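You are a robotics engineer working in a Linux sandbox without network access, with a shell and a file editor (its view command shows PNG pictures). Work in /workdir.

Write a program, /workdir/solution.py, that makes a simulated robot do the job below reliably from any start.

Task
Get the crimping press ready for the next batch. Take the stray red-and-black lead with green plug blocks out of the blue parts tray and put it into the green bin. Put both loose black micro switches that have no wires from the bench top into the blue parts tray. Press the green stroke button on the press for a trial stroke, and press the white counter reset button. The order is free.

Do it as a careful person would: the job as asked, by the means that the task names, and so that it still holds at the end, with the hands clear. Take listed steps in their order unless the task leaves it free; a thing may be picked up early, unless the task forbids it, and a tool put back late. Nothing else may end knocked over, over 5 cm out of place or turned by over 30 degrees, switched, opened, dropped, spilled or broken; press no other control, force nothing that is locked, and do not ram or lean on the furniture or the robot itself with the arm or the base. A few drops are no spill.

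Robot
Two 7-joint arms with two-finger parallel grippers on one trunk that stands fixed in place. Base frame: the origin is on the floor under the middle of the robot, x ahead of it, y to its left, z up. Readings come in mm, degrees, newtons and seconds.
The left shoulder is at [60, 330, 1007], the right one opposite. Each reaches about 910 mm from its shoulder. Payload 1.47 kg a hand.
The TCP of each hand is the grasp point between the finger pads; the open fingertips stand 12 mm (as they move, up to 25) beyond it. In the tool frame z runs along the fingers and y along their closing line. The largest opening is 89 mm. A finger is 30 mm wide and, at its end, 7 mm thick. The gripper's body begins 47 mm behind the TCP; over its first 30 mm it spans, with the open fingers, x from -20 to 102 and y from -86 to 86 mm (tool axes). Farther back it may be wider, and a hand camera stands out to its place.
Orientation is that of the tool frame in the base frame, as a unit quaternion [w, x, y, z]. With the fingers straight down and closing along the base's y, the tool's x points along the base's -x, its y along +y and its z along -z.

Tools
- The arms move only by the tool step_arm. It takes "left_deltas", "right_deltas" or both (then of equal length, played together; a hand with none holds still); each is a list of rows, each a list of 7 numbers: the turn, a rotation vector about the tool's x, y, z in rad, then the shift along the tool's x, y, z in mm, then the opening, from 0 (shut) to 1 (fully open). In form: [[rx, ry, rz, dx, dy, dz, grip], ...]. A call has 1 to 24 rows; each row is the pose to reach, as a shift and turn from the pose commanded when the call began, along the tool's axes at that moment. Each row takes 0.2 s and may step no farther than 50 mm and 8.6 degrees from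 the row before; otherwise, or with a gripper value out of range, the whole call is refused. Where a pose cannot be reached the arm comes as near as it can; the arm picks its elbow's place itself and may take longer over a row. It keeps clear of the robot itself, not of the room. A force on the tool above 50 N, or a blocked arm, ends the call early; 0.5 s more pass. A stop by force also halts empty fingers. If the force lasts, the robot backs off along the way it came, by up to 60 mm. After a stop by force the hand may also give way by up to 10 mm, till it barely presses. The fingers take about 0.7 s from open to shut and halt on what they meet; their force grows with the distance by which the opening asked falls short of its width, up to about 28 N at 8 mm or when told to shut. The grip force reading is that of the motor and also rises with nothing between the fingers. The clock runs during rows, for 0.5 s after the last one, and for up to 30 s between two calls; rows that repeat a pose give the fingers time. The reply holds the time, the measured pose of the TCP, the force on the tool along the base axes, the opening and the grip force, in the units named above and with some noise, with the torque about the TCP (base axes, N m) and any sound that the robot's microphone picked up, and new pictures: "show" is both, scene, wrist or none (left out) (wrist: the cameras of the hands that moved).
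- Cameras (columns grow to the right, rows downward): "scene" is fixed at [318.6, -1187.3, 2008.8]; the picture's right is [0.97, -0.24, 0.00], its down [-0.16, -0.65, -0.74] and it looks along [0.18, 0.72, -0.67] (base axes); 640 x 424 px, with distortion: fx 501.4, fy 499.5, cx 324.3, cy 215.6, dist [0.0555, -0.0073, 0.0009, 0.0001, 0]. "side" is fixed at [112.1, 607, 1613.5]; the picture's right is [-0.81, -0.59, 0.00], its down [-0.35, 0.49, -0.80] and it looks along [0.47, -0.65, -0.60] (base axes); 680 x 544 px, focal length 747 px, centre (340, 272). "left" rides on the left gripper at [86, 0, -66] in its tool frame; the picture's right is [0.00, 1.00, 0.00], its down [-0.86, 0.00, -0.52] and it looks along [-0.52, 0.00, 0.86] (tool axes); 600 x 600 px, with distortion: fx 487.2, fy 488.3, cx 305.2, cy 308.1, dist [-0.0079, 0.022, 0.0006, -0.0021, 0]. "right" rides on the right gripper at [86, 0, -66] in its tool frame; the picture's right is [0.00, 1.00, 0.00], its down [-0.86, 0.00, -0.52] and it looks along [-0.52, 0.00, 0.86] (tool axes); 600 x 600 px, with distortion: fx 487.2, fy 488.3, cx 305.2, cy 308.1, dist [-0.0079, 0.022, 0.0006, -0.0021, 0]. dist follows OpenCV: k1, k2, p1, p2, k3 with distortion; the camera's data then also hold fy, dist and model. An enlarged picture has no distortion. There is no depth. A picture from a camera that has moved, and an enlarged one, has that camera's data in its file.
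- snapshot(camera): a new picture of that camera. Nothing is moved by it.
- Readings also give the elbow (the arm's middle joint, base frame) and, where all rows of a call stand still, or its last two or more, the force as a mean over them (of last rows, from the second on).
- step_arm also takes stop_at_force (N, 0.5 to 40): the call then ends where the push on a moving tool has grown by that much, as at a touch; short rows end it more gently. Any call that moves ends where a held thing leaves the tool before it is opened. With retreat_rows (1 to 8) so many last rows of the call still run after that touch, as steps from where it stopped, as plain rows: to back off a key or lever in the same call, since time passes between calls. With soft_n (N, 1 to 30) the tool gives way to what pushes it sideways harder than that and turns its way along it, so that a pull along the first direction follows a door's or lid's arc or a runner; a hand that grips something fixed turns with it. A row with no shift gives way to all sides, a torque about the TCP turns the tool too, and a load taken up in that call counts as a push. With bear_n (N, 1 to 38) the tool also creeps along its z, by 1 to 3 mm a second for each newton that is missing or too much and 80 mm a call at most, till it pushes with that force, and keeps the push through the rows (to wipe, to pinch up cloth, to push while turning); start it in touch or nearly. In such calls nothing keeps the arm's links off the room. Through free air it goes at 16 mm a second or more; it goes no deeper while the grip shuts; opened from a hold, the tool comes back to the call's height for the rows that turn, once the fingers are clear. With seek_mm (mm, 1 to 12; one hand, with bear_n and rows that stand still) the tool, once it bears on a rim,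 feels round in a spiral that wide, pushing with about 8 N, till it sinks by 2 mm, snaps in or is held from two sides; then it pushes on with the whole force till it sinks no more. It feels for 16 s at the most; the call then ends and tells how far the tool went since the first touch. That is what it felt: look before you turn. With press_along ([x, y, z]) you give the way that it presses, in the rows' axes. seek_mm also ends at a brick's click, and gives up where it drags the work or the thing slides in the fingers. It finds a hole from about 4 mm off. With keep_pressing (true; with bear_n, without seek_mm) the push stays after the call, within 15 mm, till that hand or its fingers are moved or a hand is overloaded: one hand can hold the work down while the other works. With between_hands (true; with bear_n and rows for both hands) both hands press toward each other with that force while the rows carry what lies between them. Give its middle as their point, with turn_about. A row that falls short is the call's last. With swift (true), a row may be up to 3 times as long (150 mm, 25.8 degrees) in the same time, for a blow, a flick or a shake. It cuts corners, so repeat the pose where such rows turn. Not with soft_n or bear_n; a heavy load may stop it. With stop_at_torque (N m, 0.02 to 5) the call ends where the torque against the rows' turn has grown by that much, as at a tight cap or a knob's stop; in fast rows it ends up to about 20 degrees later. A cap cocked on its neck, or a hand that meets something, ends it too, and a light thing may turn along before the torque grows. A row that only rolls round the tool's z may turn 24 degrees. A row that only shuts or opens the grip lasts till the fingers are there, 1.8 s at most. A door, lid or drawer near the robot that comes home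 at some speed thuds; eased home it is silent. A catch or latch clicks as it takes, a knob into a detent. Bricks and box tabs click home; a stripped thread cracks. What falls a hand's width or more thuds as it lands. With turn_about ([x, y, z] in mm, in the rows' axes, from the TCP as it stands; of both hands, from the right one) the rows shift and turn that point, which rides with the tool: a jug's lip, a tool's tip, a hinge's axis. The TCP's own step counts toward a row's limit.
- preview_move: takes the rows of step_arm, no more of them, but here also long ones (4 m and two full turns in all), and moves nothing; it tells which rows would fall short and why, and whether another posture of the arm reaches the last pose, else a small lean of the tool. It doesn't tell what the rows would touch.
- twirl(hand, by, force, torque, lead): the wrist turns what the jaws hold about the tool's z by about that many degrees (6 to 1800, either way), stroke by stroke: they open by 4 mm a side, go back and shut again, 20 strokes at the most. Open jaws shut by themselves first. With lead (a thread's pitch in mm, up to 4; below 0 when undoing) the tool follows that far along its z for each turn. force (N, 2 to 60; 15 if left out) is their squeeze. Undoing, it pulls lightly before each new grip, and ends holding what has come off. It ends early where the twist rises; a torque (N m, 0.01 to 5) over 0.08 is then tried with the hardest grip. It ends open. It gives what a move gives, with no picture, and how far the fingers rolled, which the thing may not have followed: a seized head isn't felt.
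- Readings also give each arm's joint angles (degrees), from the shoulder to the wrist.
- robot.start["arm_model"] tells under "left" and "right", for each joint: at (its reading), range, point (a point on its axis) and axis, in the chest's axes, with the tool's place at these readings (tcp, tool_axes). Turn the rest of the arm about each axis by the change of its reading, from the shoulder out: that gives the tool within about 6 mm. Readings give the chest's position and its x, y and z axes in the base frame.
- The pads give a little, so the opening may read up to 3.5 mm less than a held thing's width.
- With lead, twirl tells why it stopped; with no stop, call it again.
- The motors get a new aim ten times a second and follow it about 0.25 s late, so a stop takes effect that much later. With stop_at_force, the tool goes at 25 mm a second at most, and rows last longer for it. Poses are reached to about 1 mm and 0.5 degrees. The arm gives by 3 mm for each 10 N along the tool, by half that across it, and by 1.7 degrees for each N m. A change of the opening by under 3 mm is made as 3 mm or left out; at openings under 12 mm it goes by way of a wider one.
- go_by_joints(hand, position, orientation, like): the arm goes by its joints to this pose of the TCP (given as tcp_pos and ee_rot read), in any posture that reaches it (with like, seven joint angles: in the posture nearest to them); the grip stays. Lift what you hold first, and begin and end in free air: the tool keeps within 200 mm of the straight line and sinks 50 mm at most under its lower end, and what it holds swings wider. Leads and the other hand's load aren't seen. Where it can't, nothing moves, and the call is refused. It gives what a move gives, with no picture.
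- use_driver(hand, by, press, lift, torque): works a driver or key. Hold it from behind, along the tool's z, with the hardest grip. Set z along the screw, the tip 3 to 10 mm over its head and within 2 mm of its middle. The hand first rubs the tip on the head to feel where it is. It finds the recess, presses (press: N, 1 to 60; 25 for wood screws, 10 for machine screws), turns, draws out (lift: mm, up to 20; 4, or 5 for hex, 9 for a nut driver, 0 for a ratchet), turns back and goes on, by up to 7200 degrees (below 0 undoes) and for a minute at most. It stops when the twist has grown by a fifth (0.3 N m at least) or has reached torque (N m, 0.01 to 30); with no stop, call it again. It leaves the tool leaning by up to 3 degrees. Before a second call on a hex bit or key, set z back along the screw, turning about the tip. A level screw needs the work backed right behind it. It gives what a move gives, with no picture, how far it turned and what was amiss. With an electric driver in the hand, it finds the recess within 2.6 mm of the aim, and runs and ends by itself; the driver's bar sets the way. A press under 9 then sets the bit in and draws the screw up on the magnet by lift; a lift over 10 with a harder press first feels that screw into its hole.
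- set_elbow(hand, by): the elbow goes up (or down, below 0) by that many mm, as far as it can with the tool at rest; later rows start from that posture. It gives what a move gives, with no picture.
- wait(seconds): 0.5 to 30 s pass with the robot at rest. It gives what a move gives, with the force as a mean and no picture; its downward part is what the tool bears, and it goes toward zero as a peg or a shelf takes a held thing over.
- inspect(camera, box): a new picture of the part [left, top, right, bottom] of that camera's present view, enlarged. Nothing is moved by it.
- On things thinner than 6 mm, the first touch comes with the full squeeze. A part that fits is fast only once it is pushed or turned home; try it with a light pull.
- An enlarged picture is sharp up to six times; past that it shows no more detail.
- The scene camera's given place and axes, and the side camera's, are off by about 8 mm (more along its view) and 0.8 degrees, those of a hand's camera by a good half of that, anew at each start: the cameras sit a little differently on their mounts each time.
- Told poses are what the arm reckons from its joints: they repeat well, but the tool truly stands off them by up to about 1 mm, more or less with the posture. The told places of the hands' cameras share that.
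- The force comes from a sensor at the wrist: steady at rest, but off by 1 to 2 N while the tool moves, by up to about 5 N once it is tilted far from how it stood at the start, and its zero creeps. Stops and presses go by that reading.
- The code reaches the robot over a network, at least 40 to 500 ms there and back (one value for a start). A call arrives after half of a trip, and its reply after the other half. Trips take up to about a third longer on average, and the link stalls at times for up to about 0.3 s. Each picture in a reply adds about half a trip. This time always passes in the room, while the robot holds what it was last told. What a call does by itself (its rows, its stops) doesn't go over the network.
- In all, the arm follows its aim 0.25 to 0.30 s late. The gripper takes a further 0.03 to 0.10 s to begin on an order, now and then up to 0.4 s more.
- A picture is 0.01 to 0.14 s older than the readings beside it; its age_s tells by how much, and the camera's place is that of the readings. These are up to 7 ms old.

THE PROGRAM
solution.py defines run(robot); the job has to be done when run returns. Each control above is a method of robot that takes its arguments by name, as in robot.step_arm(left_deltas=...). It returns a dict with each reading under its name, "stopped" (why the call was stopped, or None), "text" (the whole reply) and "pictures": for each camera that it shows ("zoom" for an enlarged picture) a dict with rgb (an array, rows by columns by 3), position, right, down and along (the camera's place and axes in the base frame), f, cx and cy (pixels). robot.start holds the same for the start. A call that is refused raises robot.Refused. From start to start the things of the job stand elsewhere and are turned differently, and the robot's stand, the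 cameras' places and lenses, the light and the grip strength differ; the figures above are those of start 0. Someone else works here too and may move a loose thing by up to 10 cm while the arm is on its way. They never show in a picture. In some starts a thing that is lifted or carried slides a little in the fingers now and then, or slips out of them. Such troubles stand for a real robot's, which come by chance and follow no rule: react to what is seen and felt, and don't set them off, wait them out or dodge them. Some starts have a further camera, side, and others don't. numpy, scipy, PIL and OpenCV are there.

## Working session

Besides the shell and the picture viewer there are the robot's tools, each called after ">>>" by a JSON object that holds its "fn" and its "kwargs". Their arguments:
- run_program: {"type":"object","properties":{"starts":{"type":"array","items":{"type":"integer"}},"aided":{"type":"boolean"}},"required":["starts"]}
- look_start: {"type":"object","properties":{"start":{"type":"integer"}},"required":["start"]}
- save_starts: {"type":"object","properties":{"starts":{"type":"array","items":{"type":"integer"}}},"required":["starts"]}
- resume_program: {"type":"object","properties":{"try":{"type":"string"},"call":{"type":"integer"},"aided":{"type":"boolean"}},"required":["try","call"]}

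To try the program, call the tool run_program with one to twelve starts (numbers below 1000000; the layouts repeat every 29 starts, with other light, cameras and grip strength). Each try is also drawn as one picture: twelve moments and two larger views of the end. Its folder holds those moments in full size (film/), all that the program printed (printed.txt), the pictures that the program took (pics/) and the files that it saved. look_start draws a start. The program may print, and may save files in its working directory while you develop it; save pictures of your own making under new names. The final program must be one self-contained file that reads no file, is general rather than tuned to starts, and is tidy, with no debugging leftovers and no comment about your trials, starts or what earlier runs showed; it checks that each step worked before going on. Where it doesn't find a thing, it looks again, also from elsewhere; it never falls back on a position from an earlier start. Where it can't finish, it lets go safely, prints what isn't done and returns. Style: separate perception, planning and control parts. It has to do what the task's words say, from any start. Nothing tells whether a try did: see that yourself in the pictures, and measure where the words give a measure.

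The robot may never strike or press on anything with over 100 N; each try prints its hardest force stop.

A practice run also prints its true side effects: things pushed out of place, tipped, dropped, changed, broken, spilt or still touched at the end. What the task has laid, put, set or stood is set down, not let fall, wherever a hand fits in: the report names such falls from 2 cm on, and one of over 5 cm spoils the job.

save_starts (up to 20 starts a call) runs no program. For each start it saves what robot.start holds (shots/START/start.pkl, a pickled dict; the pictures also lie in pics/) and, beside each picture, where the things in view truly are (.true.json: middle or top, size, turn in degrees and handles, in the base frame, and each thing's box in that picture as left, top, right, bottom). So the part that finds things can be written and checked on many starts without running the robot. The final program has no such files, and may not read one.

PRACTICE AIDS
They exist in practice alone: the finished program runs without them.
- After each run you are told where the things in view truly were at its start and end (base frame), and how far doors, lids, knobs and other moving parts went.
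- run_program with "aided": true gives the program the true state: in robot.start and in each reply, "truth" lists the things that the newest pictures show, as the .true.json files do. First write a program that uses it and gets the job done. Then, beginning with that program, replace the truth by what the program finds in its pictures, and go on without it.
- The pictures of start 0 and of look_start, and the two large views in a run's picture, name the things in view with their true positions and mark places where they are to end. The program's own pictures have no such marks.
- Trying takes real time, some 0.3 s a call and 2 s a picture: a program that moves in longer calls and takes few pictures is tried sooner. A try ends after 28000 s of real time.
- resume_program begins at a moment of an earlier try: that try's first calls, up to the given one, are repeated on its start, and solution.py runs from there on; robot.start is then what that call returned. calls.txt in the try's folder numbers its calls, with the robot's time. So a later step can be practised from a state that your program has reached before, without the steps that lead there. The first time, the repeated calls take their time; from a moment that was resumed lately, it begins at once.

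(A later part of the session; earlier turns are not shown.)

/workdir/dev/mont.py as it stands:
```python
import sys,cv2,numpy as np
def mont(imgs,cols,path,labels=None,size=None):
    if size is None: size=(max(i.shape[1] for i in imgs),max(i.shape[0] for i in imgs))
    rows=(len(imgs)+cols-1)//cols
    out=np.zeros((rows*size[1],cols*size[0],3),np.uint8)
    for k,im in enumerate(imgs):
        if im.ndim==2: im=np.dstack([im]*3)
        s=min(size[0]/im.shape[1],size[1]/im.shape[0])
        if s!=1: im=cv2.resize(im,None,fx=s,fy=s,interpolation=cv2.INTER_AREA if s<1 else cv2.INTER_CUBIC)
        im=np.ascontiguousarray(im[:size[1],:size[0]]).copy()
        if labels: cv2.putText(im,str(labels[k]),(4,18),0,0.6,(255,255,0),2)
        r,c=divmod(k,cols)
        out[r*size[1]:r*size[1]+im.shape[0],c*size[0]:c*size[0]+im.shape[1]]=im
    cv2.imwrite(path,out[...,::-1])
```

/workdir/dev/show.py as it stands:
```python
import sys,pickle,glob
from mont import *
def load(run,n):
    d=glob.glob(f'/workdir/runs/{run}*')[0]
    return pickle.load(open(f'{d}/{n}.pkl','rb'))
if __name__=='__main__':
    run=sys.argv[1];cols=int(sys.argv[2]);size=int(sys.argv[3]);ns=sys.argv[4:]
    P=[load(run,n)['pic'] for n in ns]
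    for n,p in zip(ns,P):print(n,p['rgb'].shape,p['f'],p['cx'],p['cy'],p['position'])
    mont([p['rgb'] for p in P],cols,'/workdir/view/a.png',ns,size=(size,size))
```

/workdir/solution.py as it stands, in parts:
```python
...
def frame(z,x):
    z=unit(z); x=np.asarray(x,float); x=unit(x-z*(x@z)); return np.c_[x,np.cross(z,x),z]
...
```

View /workdir/view/b.png

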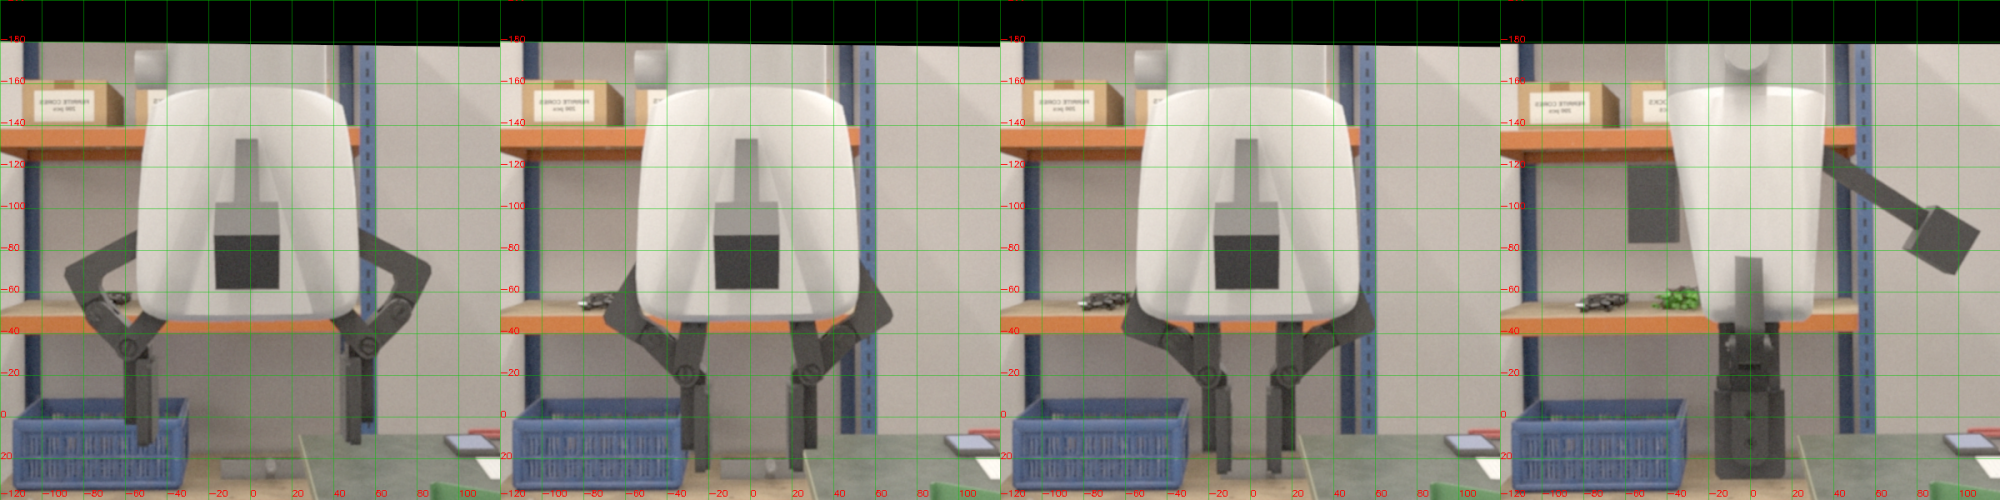

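View /workdir/view/a.png

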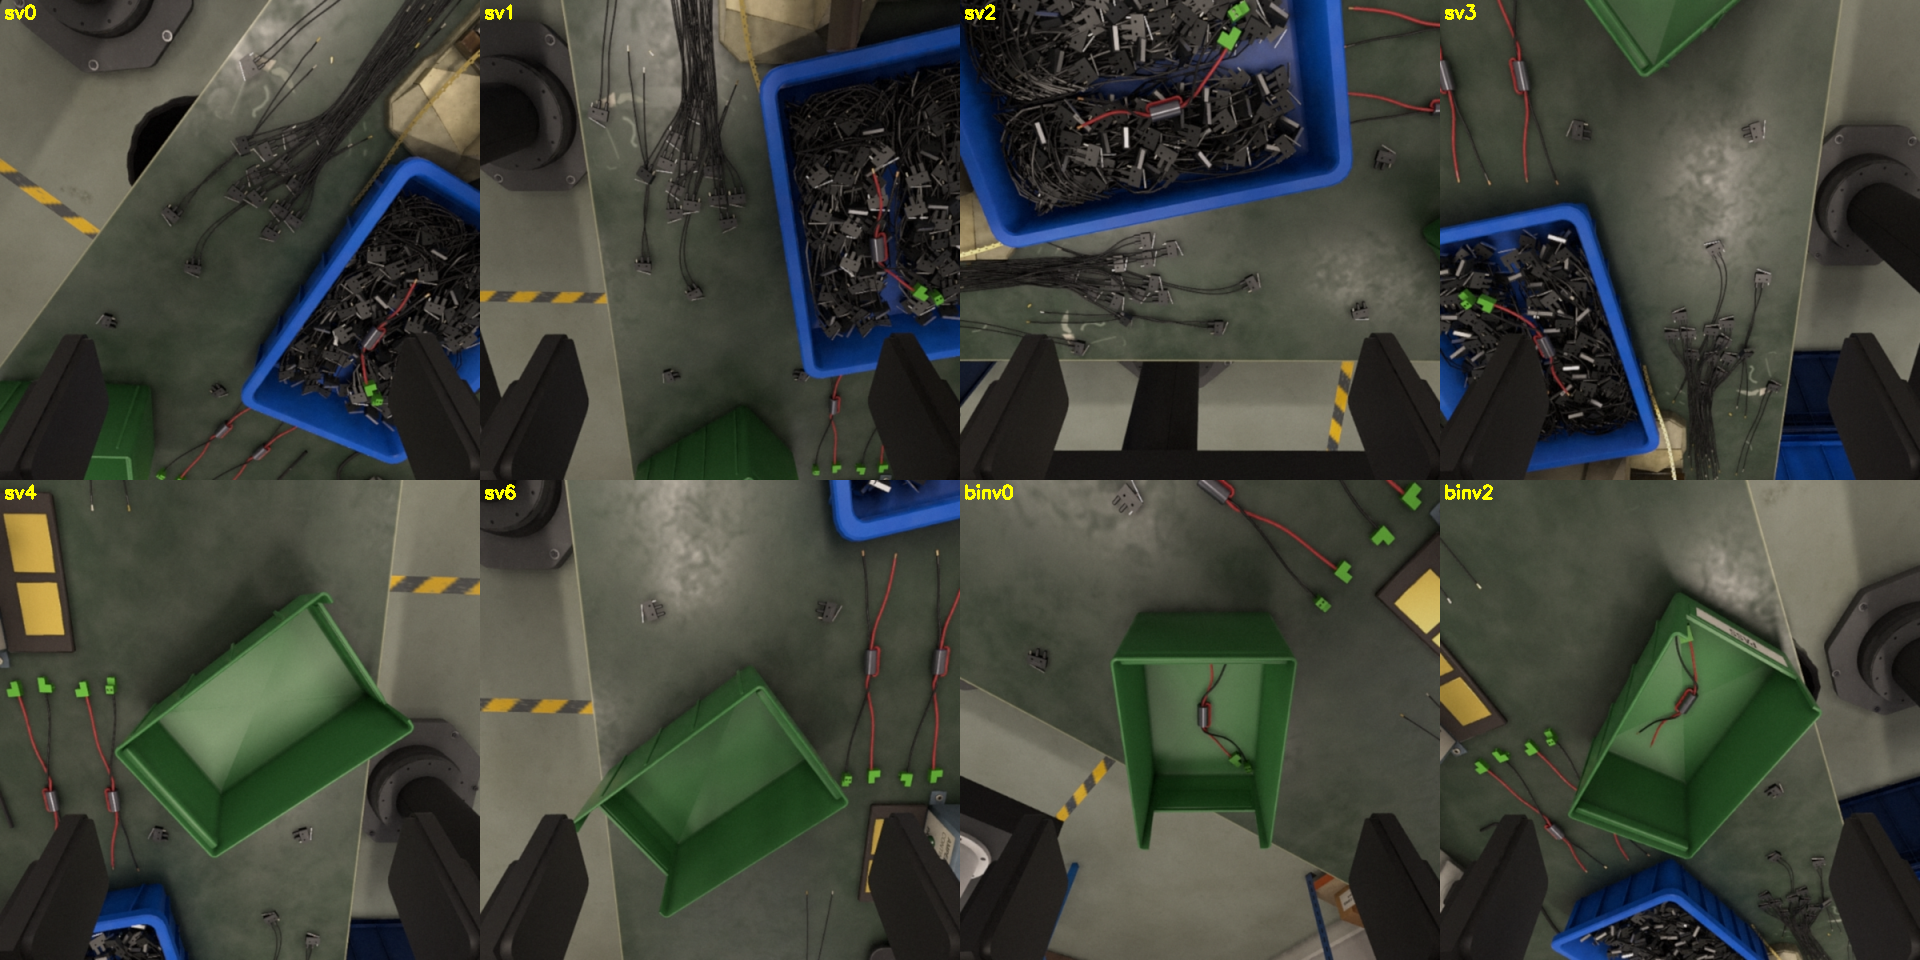

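```bash
cd /workdir
mkdir -p src; cat > src/10_geometry.py <<'E'
"""Get the crimping press ready for the next batch.

The left hand runs a trial stroke and resets the counter. The right hand moves the
stray lead from the blue tray to the green bin, and the two loose micro switches
from the bench to the tray. Everything is found with the hand cameras.

Lengths are in mm, angles in radians and forces in N, all in the base frame.
"""
from dataclasses import dataclass, field, replace
from itertools import combinations, product

import cv2
import numpy as np
from scipy import ndimage, optimize
from scipy.spatial.transform import Rotation


# ======================================================================================
# Geometry
# ======================================================================================

UP = np.array([0.0, 0.0, 1.0])
rad = np.radians


def unit(v):
    return v / np.linalg.norm(v, axis=-1, keepdims=True)


def wrap(angle):
    return (angle + np.pi) % (2 * np.pi) - np.pi


def heading(yaw):
    return np.array([np.cos(yaw), np.sin(yaw), 0.0])


def yaw_of(v):
    return np.arctan2(v[1], v[0])


def at_height(point, z):
    return np.array([point[0], point[1], z], float)


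def turned(vector):
    return Rotation.from_rotvec(vector).as_matrix()


def turned_about_z(yaw):
    c, s = np.cos(yaw), np.sin(yaw)
    return np.array([[c, -s, 0.0], [s, c, 0.0], [0.0, 0.0, 1.0]])


@dataclass
class Placement:
    """Where an upright thing stands: the origin of its model and its turn about z."""
    origin: np.ndarray
    yaw: float

    def to_base(self, points):
        return np.asarray(points, float) @ turned_about_z(self.yaw).T + self.origin

    def to_local(self, points):
        return (np.asarray(points, float) - self.origin) @ turned_about_z(self.yaw)


@dataclass
class Pose:
    """A tool pose. With the fingers down, the camera is on the side `yaw`; then the
    fingers swing toward the level vector `lean`, by its length."""
    position: np.ndarray
    yaw: float
    lean: np.ndarray = field(default_factory=lambda: np.zeros(3))

    @property
    def axes(self):
        return turned(np.cross(self.lean, UP)) @ turned_about_z(self.yaw) @ np.diag([1.0, -1.0, -1.0])

    @staticmethod
    def from_axes(position, axes):
        level = at_height(axes[:, 2], 0.0)
        sine = np.linalg.norm(level)
        lean = level / max(sine, 1e-9) * np.arctan2(sine, -axes[2, 2])
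        return Pose(np.asarray(position, float), yaw_of(turned(np.cross(UP, lean)) @ axes[:, 0]), lean)

    def shifted(self, shift):
        return replace(self, position=self.position + shift)

    def backed(self, distance):
        return self.shifted(-distance * self.axes[:, 2])


E
cat > src/30_camera.py <<'E'
# ======================================================================================
# Perception: cameras
# ======================================================================================

class View:
    """A picture and its camera. `mount` is the camera's error on the hand: a shift and a
    rotation vector in the camera's own axes."""

    def __init__(self, picture, mount=np.zeros(6)):
        self.picture = picture
        self.rgb = np.ascontiguousarray(picture["rgb"])
        told = np.column_stack([picture["right"], picture["down"], picture["along"]])
        self.origin = np.asarray(picture["position"], float) + told @ mount[:3]
        self.axes = told @ turned(mount[3:])
        self.focal = np.array([picture["f"], picture.get("fy", picture["f"])], float)
        self.centre = np.array([picture["cx"], picture["cy"]], float)
        self.distortion = np.asarray(picture.get("dist", np.zeros(5)), float)
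        self.size = np.array(self.rgb.shape[1::-1])

    def _distorted(self, flat):
        k1, k2, p1, p2, k3 = self.distortion
        x, y = flat[..., 0], flat[..., 1]
        r2 = np.minimum(x * x + y * y, 2.0)
        gain = 1 + r2 * (k1 + r2 * (k2 + r2 * k3))
        return np.stack([x * gain + 2 * p1 * x * y + p2 * (r2 + 2 * x * x),
                         y * gain + 2 * p2 * x * y + p1 * (r2 + 2 * y * y)], -1)

    def project(self, points):
        local = (np.asarray(points, float) - self.origin) @ self.axes
        flat = local[..., :2] / np.maximum(local[..., 2:], 1.0)
        return self._distorted(flat) * self.focal + self.centre - 0.5

    def rays(self, pixels):
        seen = (np.asarray(pixels, float) + 0.5 - self.centre) / self.focal
        flat = seen
        for _ in range(4):
            flat = flat + seen - self._distorted(flat)
        return unit(np.concatenate([flat, np.ones_like(flat[..., :1])], -1) @ self.axes.T)

    def on_level(self, pixels, z):
        rays = self.rays(pixels)
        return self.origin + rays * (z - self.origin[2]) / rays[..., 2:]

    def shows(self, points, margin=0):
        pixels = self.project(points)
        return np.all((pixels >= margin) & (pixels < self.size - margin), axis=-1)

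    def sample(self, image, points):
        """The values of an image of this view at a two-dimensional array of points."""
        pixels = self.project(points).astype(np.float32)
        return cv2.remap(image, pixels[..., 0], pixels[..., 1], cv2.INTER_LINEAR)


class Plan:
    """A square, level grid on which pictures are laid out as seen from above."""

    def __init__(self, centre, half_width, pitch):
        self.centre, self.pitch = np.asarray(centre, float), pitch
        self.middle = int(round(half_width / pitch))
        cells = np.arange(2 * self.middle + 1)
        self.points = self.to_base(np.stack(np.meshgrid(cells, cells), -1))

    def to_base(self, cells):
        level = (np.asarray(cells, float) - self.middle) * self.pitch
        return self.centre + np.concatenate([level, np.zeros_like(level[..., :1])], -1)

    def to_cells(self, points):
        return (np.asarray(points, float) - self.centre)[..., :2] / self.pitch + self.middle

    def disc(self, diameter):
        size = int(round(diameter / self.pitch)) | 1
        return cv2.getStructuringElement(cv2.MORPH_ELLIPSE, (size, size))


def meeting_points(origins_a, rays_a, origins_b, rays_b):
    """Where pairs of rays come closest, and by how much they miss each other."""
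    normal = np.cross(rays_a, rays_b)
    square = np.maximum(np.sum(normal * normal, -1, keepdims=True), 1e-9)
    between = origins_b - origins_a
    along_a = np.sum(np.cross(between, rays_b) * normal, -1, keepdims=True) / square
    along_b = np.sum(np.cross(between, rays_a) * normal, -1, keepdims=True) / square
    middle = (origins_a + along_a * rays_a + origins_b + along_b * rays_b) / 2
    return middle, np.sum(between * normal, -1) / np.sqrt(square[..., 0])


def triangulate(views, points):
    """The point nearest to the rays from each view through its own point, and the worst miss."""
    rays = [unit(point - view.origin) for view, point in zip(views, points)]
    across = [np.eye(3) - np.outer(ray, ray) for ray in rays]
    best = np.linalg.lstsq(sum(across), sum(a @ v.origin for a, v in zip(across, views)), rcond=None)[0]
    return best, max(np.linalg.norm(a @ (best - v.origin)) for a, v in zip(across, views))


def matched_pixels(views):
    """For each pair of views, the pixels at which both show the same detail."""
    sift = cv2.SIFT_create(nfeatures=2500, contrastThreshold=0.01)
    found = []
    for view in views:
        points, descriptors = sift.detectAndCompute(cv2.cvtColor(view.rgb, cv2.COLOR_RGB2GRAY), None)
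        found.append((np.array([p.pt for p in points]) - 0.25, descriptors))
    for a, b in combinations(range(len(views)), 2):
        if min(len(found[a][0]), len(found[b][0])) < 10:
            continue
        pairs = [(best.queryIdx, best.trainIdx)
                 for best, second in cv2.BFMatcher().knnMatch(found[a][1], found[b][1], k=2)
                 if best.distance < 0.75 * second.distance]
        if len(pairs) >= 8:
            first, second = np.transpose(pairs)
            yield a, b, found[a][0][first], found[b][0][second]


def calibrate(pictures):
    """The mount error of a hand camera that makes the rays to matched details meet, and
    the places of those details."""
    views = [View(picture) for picture in pictures]
    matches = list(matched_pixels(views))
    if not matches:
        return np.zeros(6), np.zeros((0, 3))
    sides = []
    for side in (0, 1):
        cameras = [views[m[side]] for m in matches for _ in m[2]]
        local = np.vstack([views[m[side]].rays(m[2 + side]) @ views[m[side]].axes for m in matches])
        sides.append((np.array([c.origin for c in cameras]), np.array([c.axes for c in cameras]), local))
    weight = np.concatenate([np.full(len(m[2]), min(1.0, (30 / len(m[2])) ** 0.5)) for m in matches])

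    def rays(mount):
        for origins, axes, local in sides:
            yield origins + axes @ mount[:3]
            yield np.einsum("nij,nj->ni", axes, local @ turned(mount[3:]).T)

    spread = np.array([3.0, 3.0, 3.0, 0.005, 0.005, 0.005])
    mount = np.zeros(6)
    for gate in (20.0, 4.0, 1.5):
        origins_a, rays_a, origins_b, rays_b = rays(mount)
        points, miss = meeting_points(origins_a, rays_a, origins_b, rays_b)
        depth = np.sum((points - origins_a) * rays_a, -1)
        keep = (np.abs(miss) < gate) & (depth > 150) & (depth < 800)
        keep &= np.linalg.norm(np.cross(rays_a, rays_b), axis=1) > 0.12

        def residuals(scaled):
            miss = meeting_points(*rays(scaled * spread))[1][keep]
            return np.concatenate([2 * weight[keep] * miss / np.sqrt(1 + np.abs(miss) / (gate / 4)), scaled])

        mount = optimize.least_squares(residuals, mount / spread).x * spread
    return mount, meeting_points(*rays(mount))[0][keep]


E
cat > dev/lib.py <<'E'
import glob,sys,pickle,time
src=''.join(open(f).read() for f in sorted(glob.glob('/workdir/src/*.py')))
open('/tmp/allsrc.py','w').write(src)
sys.path.insert(0,'/tmp')
from allsrc import *
from mont import mont
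from show import load
np.set_printoptions(precision=2,suppress=True,linewidth=160)
def out(ims,cols,size=None,labels=None,name='a'):
    mont([np.clip(i,0,255).astype('u1') for i in ims],cols,f'/workdir/view/{name}.png',labels,size and (size,size))
E
cd dev; cat > /tmp/c.py <<'E'
import sys; sys.path.insert(0,'/workdir/dev')
from lib import *
P=[load('004',f'sv{k}')['pic'] for k in range(7)]
for sub in ([0,1,2,3,4,5,6],[0,1,2,3],[1,3,4,6],[0,2,5]):
    t=time.time();m,pts=calibrate([P[k] for k in sub]);
    h,e=np.histogram(pts[:,2],np.arange(740,770,1.))
    print(sub,m[:3],np.degrees(m[3:]),len(pts),round(time.time()-t,1),h)
m,pts=calibrate(P)
V=[View(p,m) for p in P]
ims=[]
for c in ([479,-303,753],[677,-305,753]):
  for v in V:
    pl=Plan(c,30,0.25);im=v.sample(v.rgb,pl.points).copy();cv2.drawMarker(im,(120,120),(255,0,0),0,20,1);ims.append(im)
out(ims,7)
ims=[]
b=Placement(np.array([544,-489,750.]),rad(-53))
for n in ['sv4','sv6','binv0','binv2']:
    v=View(load('004',n)['pic'],m);im=cv2.resize(v.rgb,None,fx=1.5,fy=1.5,interpolation=cv2.INTER_CUBIC)
    for z in (0,125):
        q=(v.project(b.to_base([[-75,-117.5,z],[75,-117.5,z],[75,117.5,z],[-75,117.5,z]]))+.5)*1.5-.5
        for x in q: cv2.circle(im,tuple(int(a) for a in x),2,(255,0,255) if z else (255,255,0),-1)
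    ims.append(im[60:860,100:900])
out(ims,2,name='b')
pickle.dump(m,open('/tmp/m004.pkl','wb'))
E
python3 /tmp/c.py
```

```text
[0, 1, 2, 3, 4, 5, 6] [-2.03 -4.17 -2.65] [0.57 0.21 0.1 ] 332 1.2 [ 1  0  2  3  5  7 15 23 22 26 23 17 13 19 22  8  1  3  5  3  2  0  0  0  0  0  1  1  0]
[0, 1, 2, 3] [-1.54 -4.5  -0.82] [0.41 0.14 0.05] 169 0.6 [ 0  0  0  0  0  1  4  0  8  3 12  9  6  7  4  4 12  5  0  1  1  0  2  0  0  0  0  0  0]
[1, 3, 4, 6] [1.02 0.55 0.16] [ 0.32 -0.12 -0.01] 48 0.4 [0 0 0 0 0 0 0 0 1 0 0 1 0 0 0 3 0 0 0 0 1 1 1 0 0 1 0 0 0]
[0, 2, 5] [-1.04  0.97  0.44] [ 0.    0.02 -0.01] 10 0.3 [0 0 0 0 0 0 1 0 0 0 0 0 0 1 0 0 0 0 0 0 0 0 0 0 0 0 0 0 0]
```

View /workdir/view/a.png

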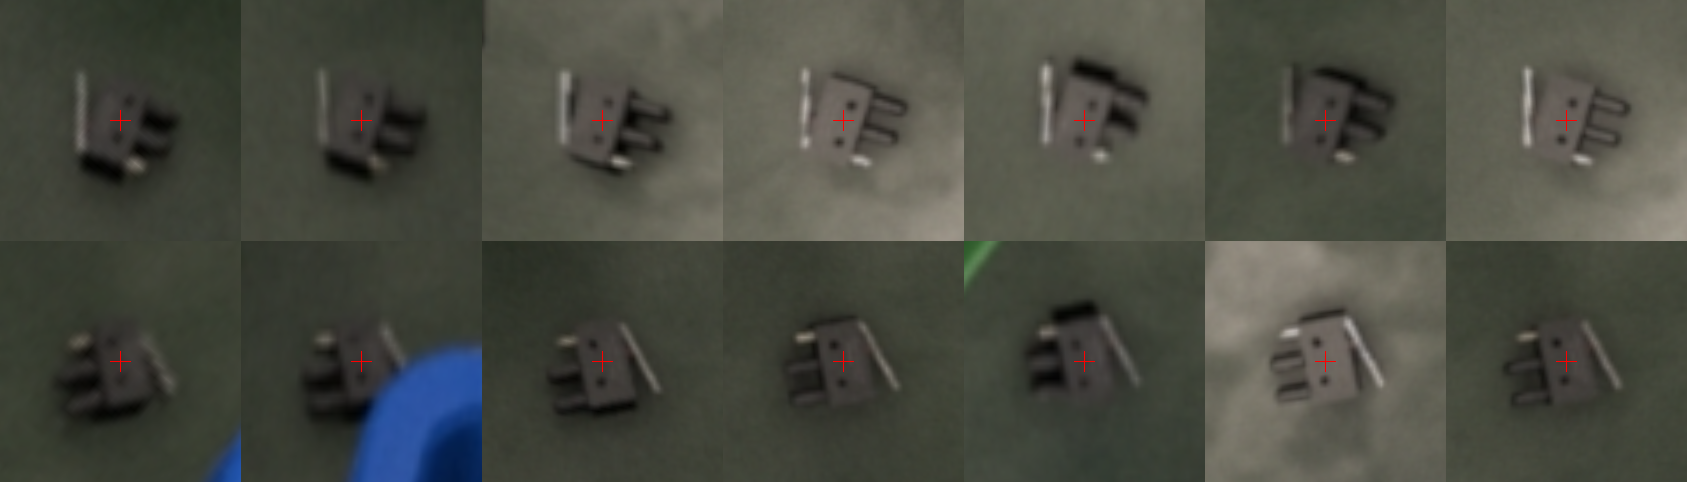

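View /workdir/view/b.png

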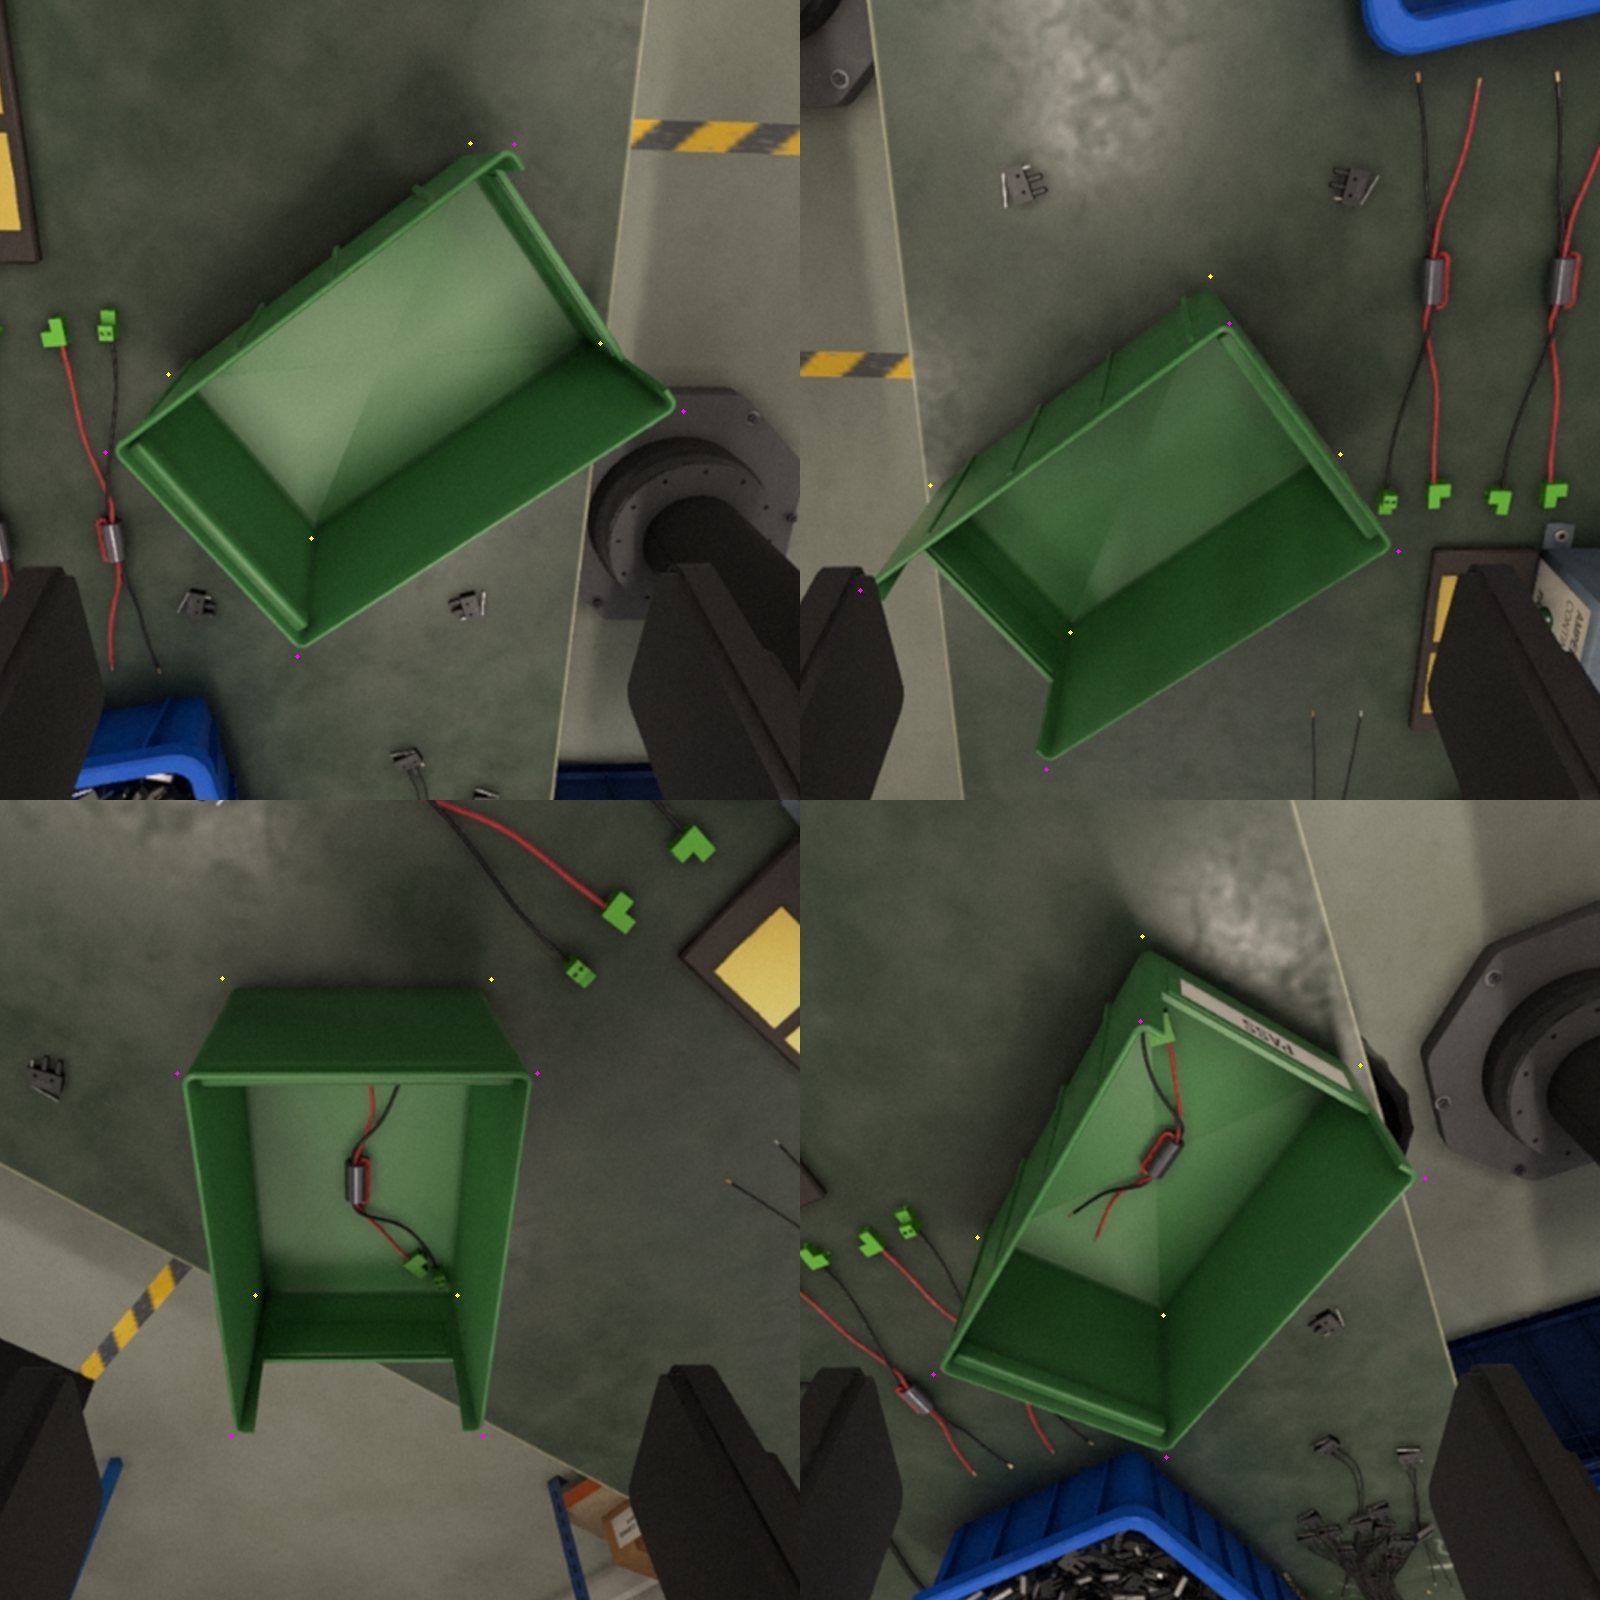

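```bash
cd /workdir; python3 - <<'E'
import re
s=open('src/30_camera.py').read()
a=s.index('def matched_pixels');b=s.index('    spread = np.array')
new='''def details(view, axes):
    """Rays to the details of a picture, and their descriptors. The picture is first turned to
    look along common axes, so that details compare well between views."""
    focal, half = 520.0, 440
    middle = view.axes[:, 2] @ axes

    def rays(pixels):
        flat = (pixels - half) / focal + middle[:2] / middle[2]
        return np.concatenate([flat, np.ones_like(flat[..., :1])], -1) @ axes.T

    cells = np.arange(2 * half)
    points = view.origin + 500 * rays(np.stack(np.meshgrid(cells, cells), -1))
    grey = view.sample(cv2.cvtColor(view.rgb, cv2.COLOR_RGB2GRAY), points)
    grey = (255 * np.sqrt(grey / 255)).astype(np.uint8)
    sift = cv2.SIFT_create(nfeatures=3000, contrastThreshold=0.008)
    found = {p.pt: p for p in sift.detect(grey, view.shows(points, 12).astype(np.uint8))}.values()
    for point in found:
        point.angle = 0
    found, descriptors = sift.compute(grey, list(found))
    return unit(rays(np.reshape([p.pt for p in found], (-1, 2)) - 0.25)), descriptors


def matched_rays(views, axes):
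    """For each pair of views, the two views and their rays to the same details."""
    seen = [(view, *details(view, axes)) for view in views]
    for (view_a, rays_a, marks_a), (view_b, rays_b, marks_b) in combinations(seen, 2):
        if min(len(rays_a), len(rays_b)) < 10:
            continue
        pairs = [(best.queryIdx, best.trainIdx)
                 for best, second in cv2.BFMatcher().knnMatch(marks_a, marks_b, k=2)
                 if best.distance < 0.7 * second.distance]
        if len(pairs) >= 8:
            first, second = np.transpose(pairs)
            yield (view_a, rays_a[first]), (view_b, rays_b[second])


def calibrate(pictures, facing):
    """The mount error of a hand camera that makes the rays to matched details meet, and the
    places of those details. The pictures all look roughly along `facing`."""
    right = unit(np.cross([0.0, 1.0, 0.0], facing))
    axes = np.column_stack([right, np.cross(facing, right), facing])
    matches = list(matched_rays([View(picture) for picture in pictures], axes))
    if not matches:
        return np.zeros(6), np.zeros((0, 3))
    sides = [(np.array([view.origin for view, rays in side for _ in rays]),
              np.array([view.axes for view, rays in side for _ in rays]),
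              np.vstack([rays @ view.axes for view, rays in side])) for side in zip(*matches)]
    counts = np.array([len(rays) for (_, rays), _ in matches])
    weight = np.repeat(np.minimum(1.0, np.sqrt(30 / counts)), counts)

    def rays(mount):
        for origins, cameras, local in sides:
            yield origins + cameras @ mount[:3]
            yield np.einsum("nij,nj->ni", cameras, local @ turned(mount[3:]).T)

'''
open('src/30_camera.py','w').write(s[:a]+new+s[b:])
E
cd dev; cat > /tmp/c.py <<'E'
import sys; sys.path.insert(0,'/workdir/dev')
from lib import *
P=[load('004',f'sv{k}')['pic'] for k in range(7)]
for sub in ([0,1,2,3,4,5,6],[0,1,2,3],[1,3,4,6],[0,2,5],[2,3,4,5,6]):
    t=time.time();m,pts=calibrate([P[k] for k in sub],-UP);
    h,e=np.histogram(pts[:,2],np.arange(740,764,1.))
    print(sub,m[:3],np.degrees(m[3:]),len(pts),round(time.time()-t,1),h)
m,pts=calibrate(P,-UP);pickle.dump(m,open('/tmp/m004.pkl','wb'))
h,e=np.histogram(pts[:,2],np.arange(770,880,5.));print(h)
V=[View(p,m) for p in P]+[View(load('004',n)['pic'],m) for n in ('binv0','binv2')]
def grid(im,half_a,half_b,pitch,a0,b0,step=20):
    im=(255*(im/255.)**0.7).astype('u1').copy()
    for a in range(-200,201,step):
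        k=int((a-a0)/pitch)
        if 0<=k<im.shape[1]: im[::3,k]=(255,255,0);cv2.putText(im,str(a),(k,im.shape[0]-3),0,.33,(255,255,255))
        k=int((a-b0)/pitch)
        if 0<=k<im.shape[0]: im[k,::3]=(255,255,0);cv2.putText(im,str(a),(0,k),0,.33,(255,255,255))
    return im
b=Placement(np.array([544,-489,750.]),rad(-53));t=Placement(np.array([754.5,-39,750.]),rad(-78.4))
def cut(v,pl,f,ar,br,pitch):
    a,bb=np.meshgrid(np.arange(*ar,pitch),np.arange(*br,pitch))
    return grid(v.sample(v.rgb,pl.to_base(np.stack(f(a,bb),-1))),0,0,pitch,ar[0],br[0])
ims=[cut(V[7],b,lambda a,c:(a,c,0*a+125),(-130,130),(-130,130),.45),cut(V[4],b,lambda a,c:(a,c,0*a+3),(-130,130),(-130,130),.45),
cut(V[8],b,lambda a,c:(a,0*a-113,c),(-130,130),(-60,200),.45),
cut(V[2],t,lambda a,c:(a,c,0*a+80),(-200,200),(-200,200),.7),cut(V[3],t,lambda a,c:(a,c,0*a+80),(-200,200),(-200,200),.7),cut(V[4],t,lambda a,c:(a,c,0*a),(-200,200),(-200,200),.7)]
out(ims,3)
E
python3 /tmp/c.py
```

```text
[0, 1, 2, 3, 4, 5, 6] [-2.02 -3.1  -4.11] [0.65 0.21 0.1 ] 518 2.9 [ 0  0  1  2  1  4  9 17 30 31 14 19 38 35 40 34 24  5  4 10  6  3  3]
[0, 1, 2, 3] [-2.11 -3.06 -0.6 ] [0.55 0.22 0.08] 297 1.5 [ 0  1  0  0  0  0  0  2  3 11 17 11 10  9  6 14 17 19  8  3  2  4  2]
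[1, 3, 4, 6] [-0.97  0.29 -0.17] [0.6  0.1  0.07] 132 1.4 [1 0 0 1 0 0 1 1 0 7 4 4 2 3 1 0 2 2 1 1 1 2 1]
[0, 2, 5] [-1.45 -0.07  0.02] [-0.09  0.1   0.13] 20 1.0 [1 0 0 0 0 0 0 0 0 0 0 0 0 1 0 1 0 0 0 0 0 0 0]
[2, 3, 4, 5, 6] [-1.78 -3.9  -3.22] [0.6  0.18 0.09] 245 1.8 [ 0  0  2  0  3  6 11 20 17 14 14 24 25 21 17 16  4  2  7  3  2  3  0]
[ 0  2  0  3  0  0 32 87 28 12  5  7  0  0  0  0  0  0  0  1  2]
```

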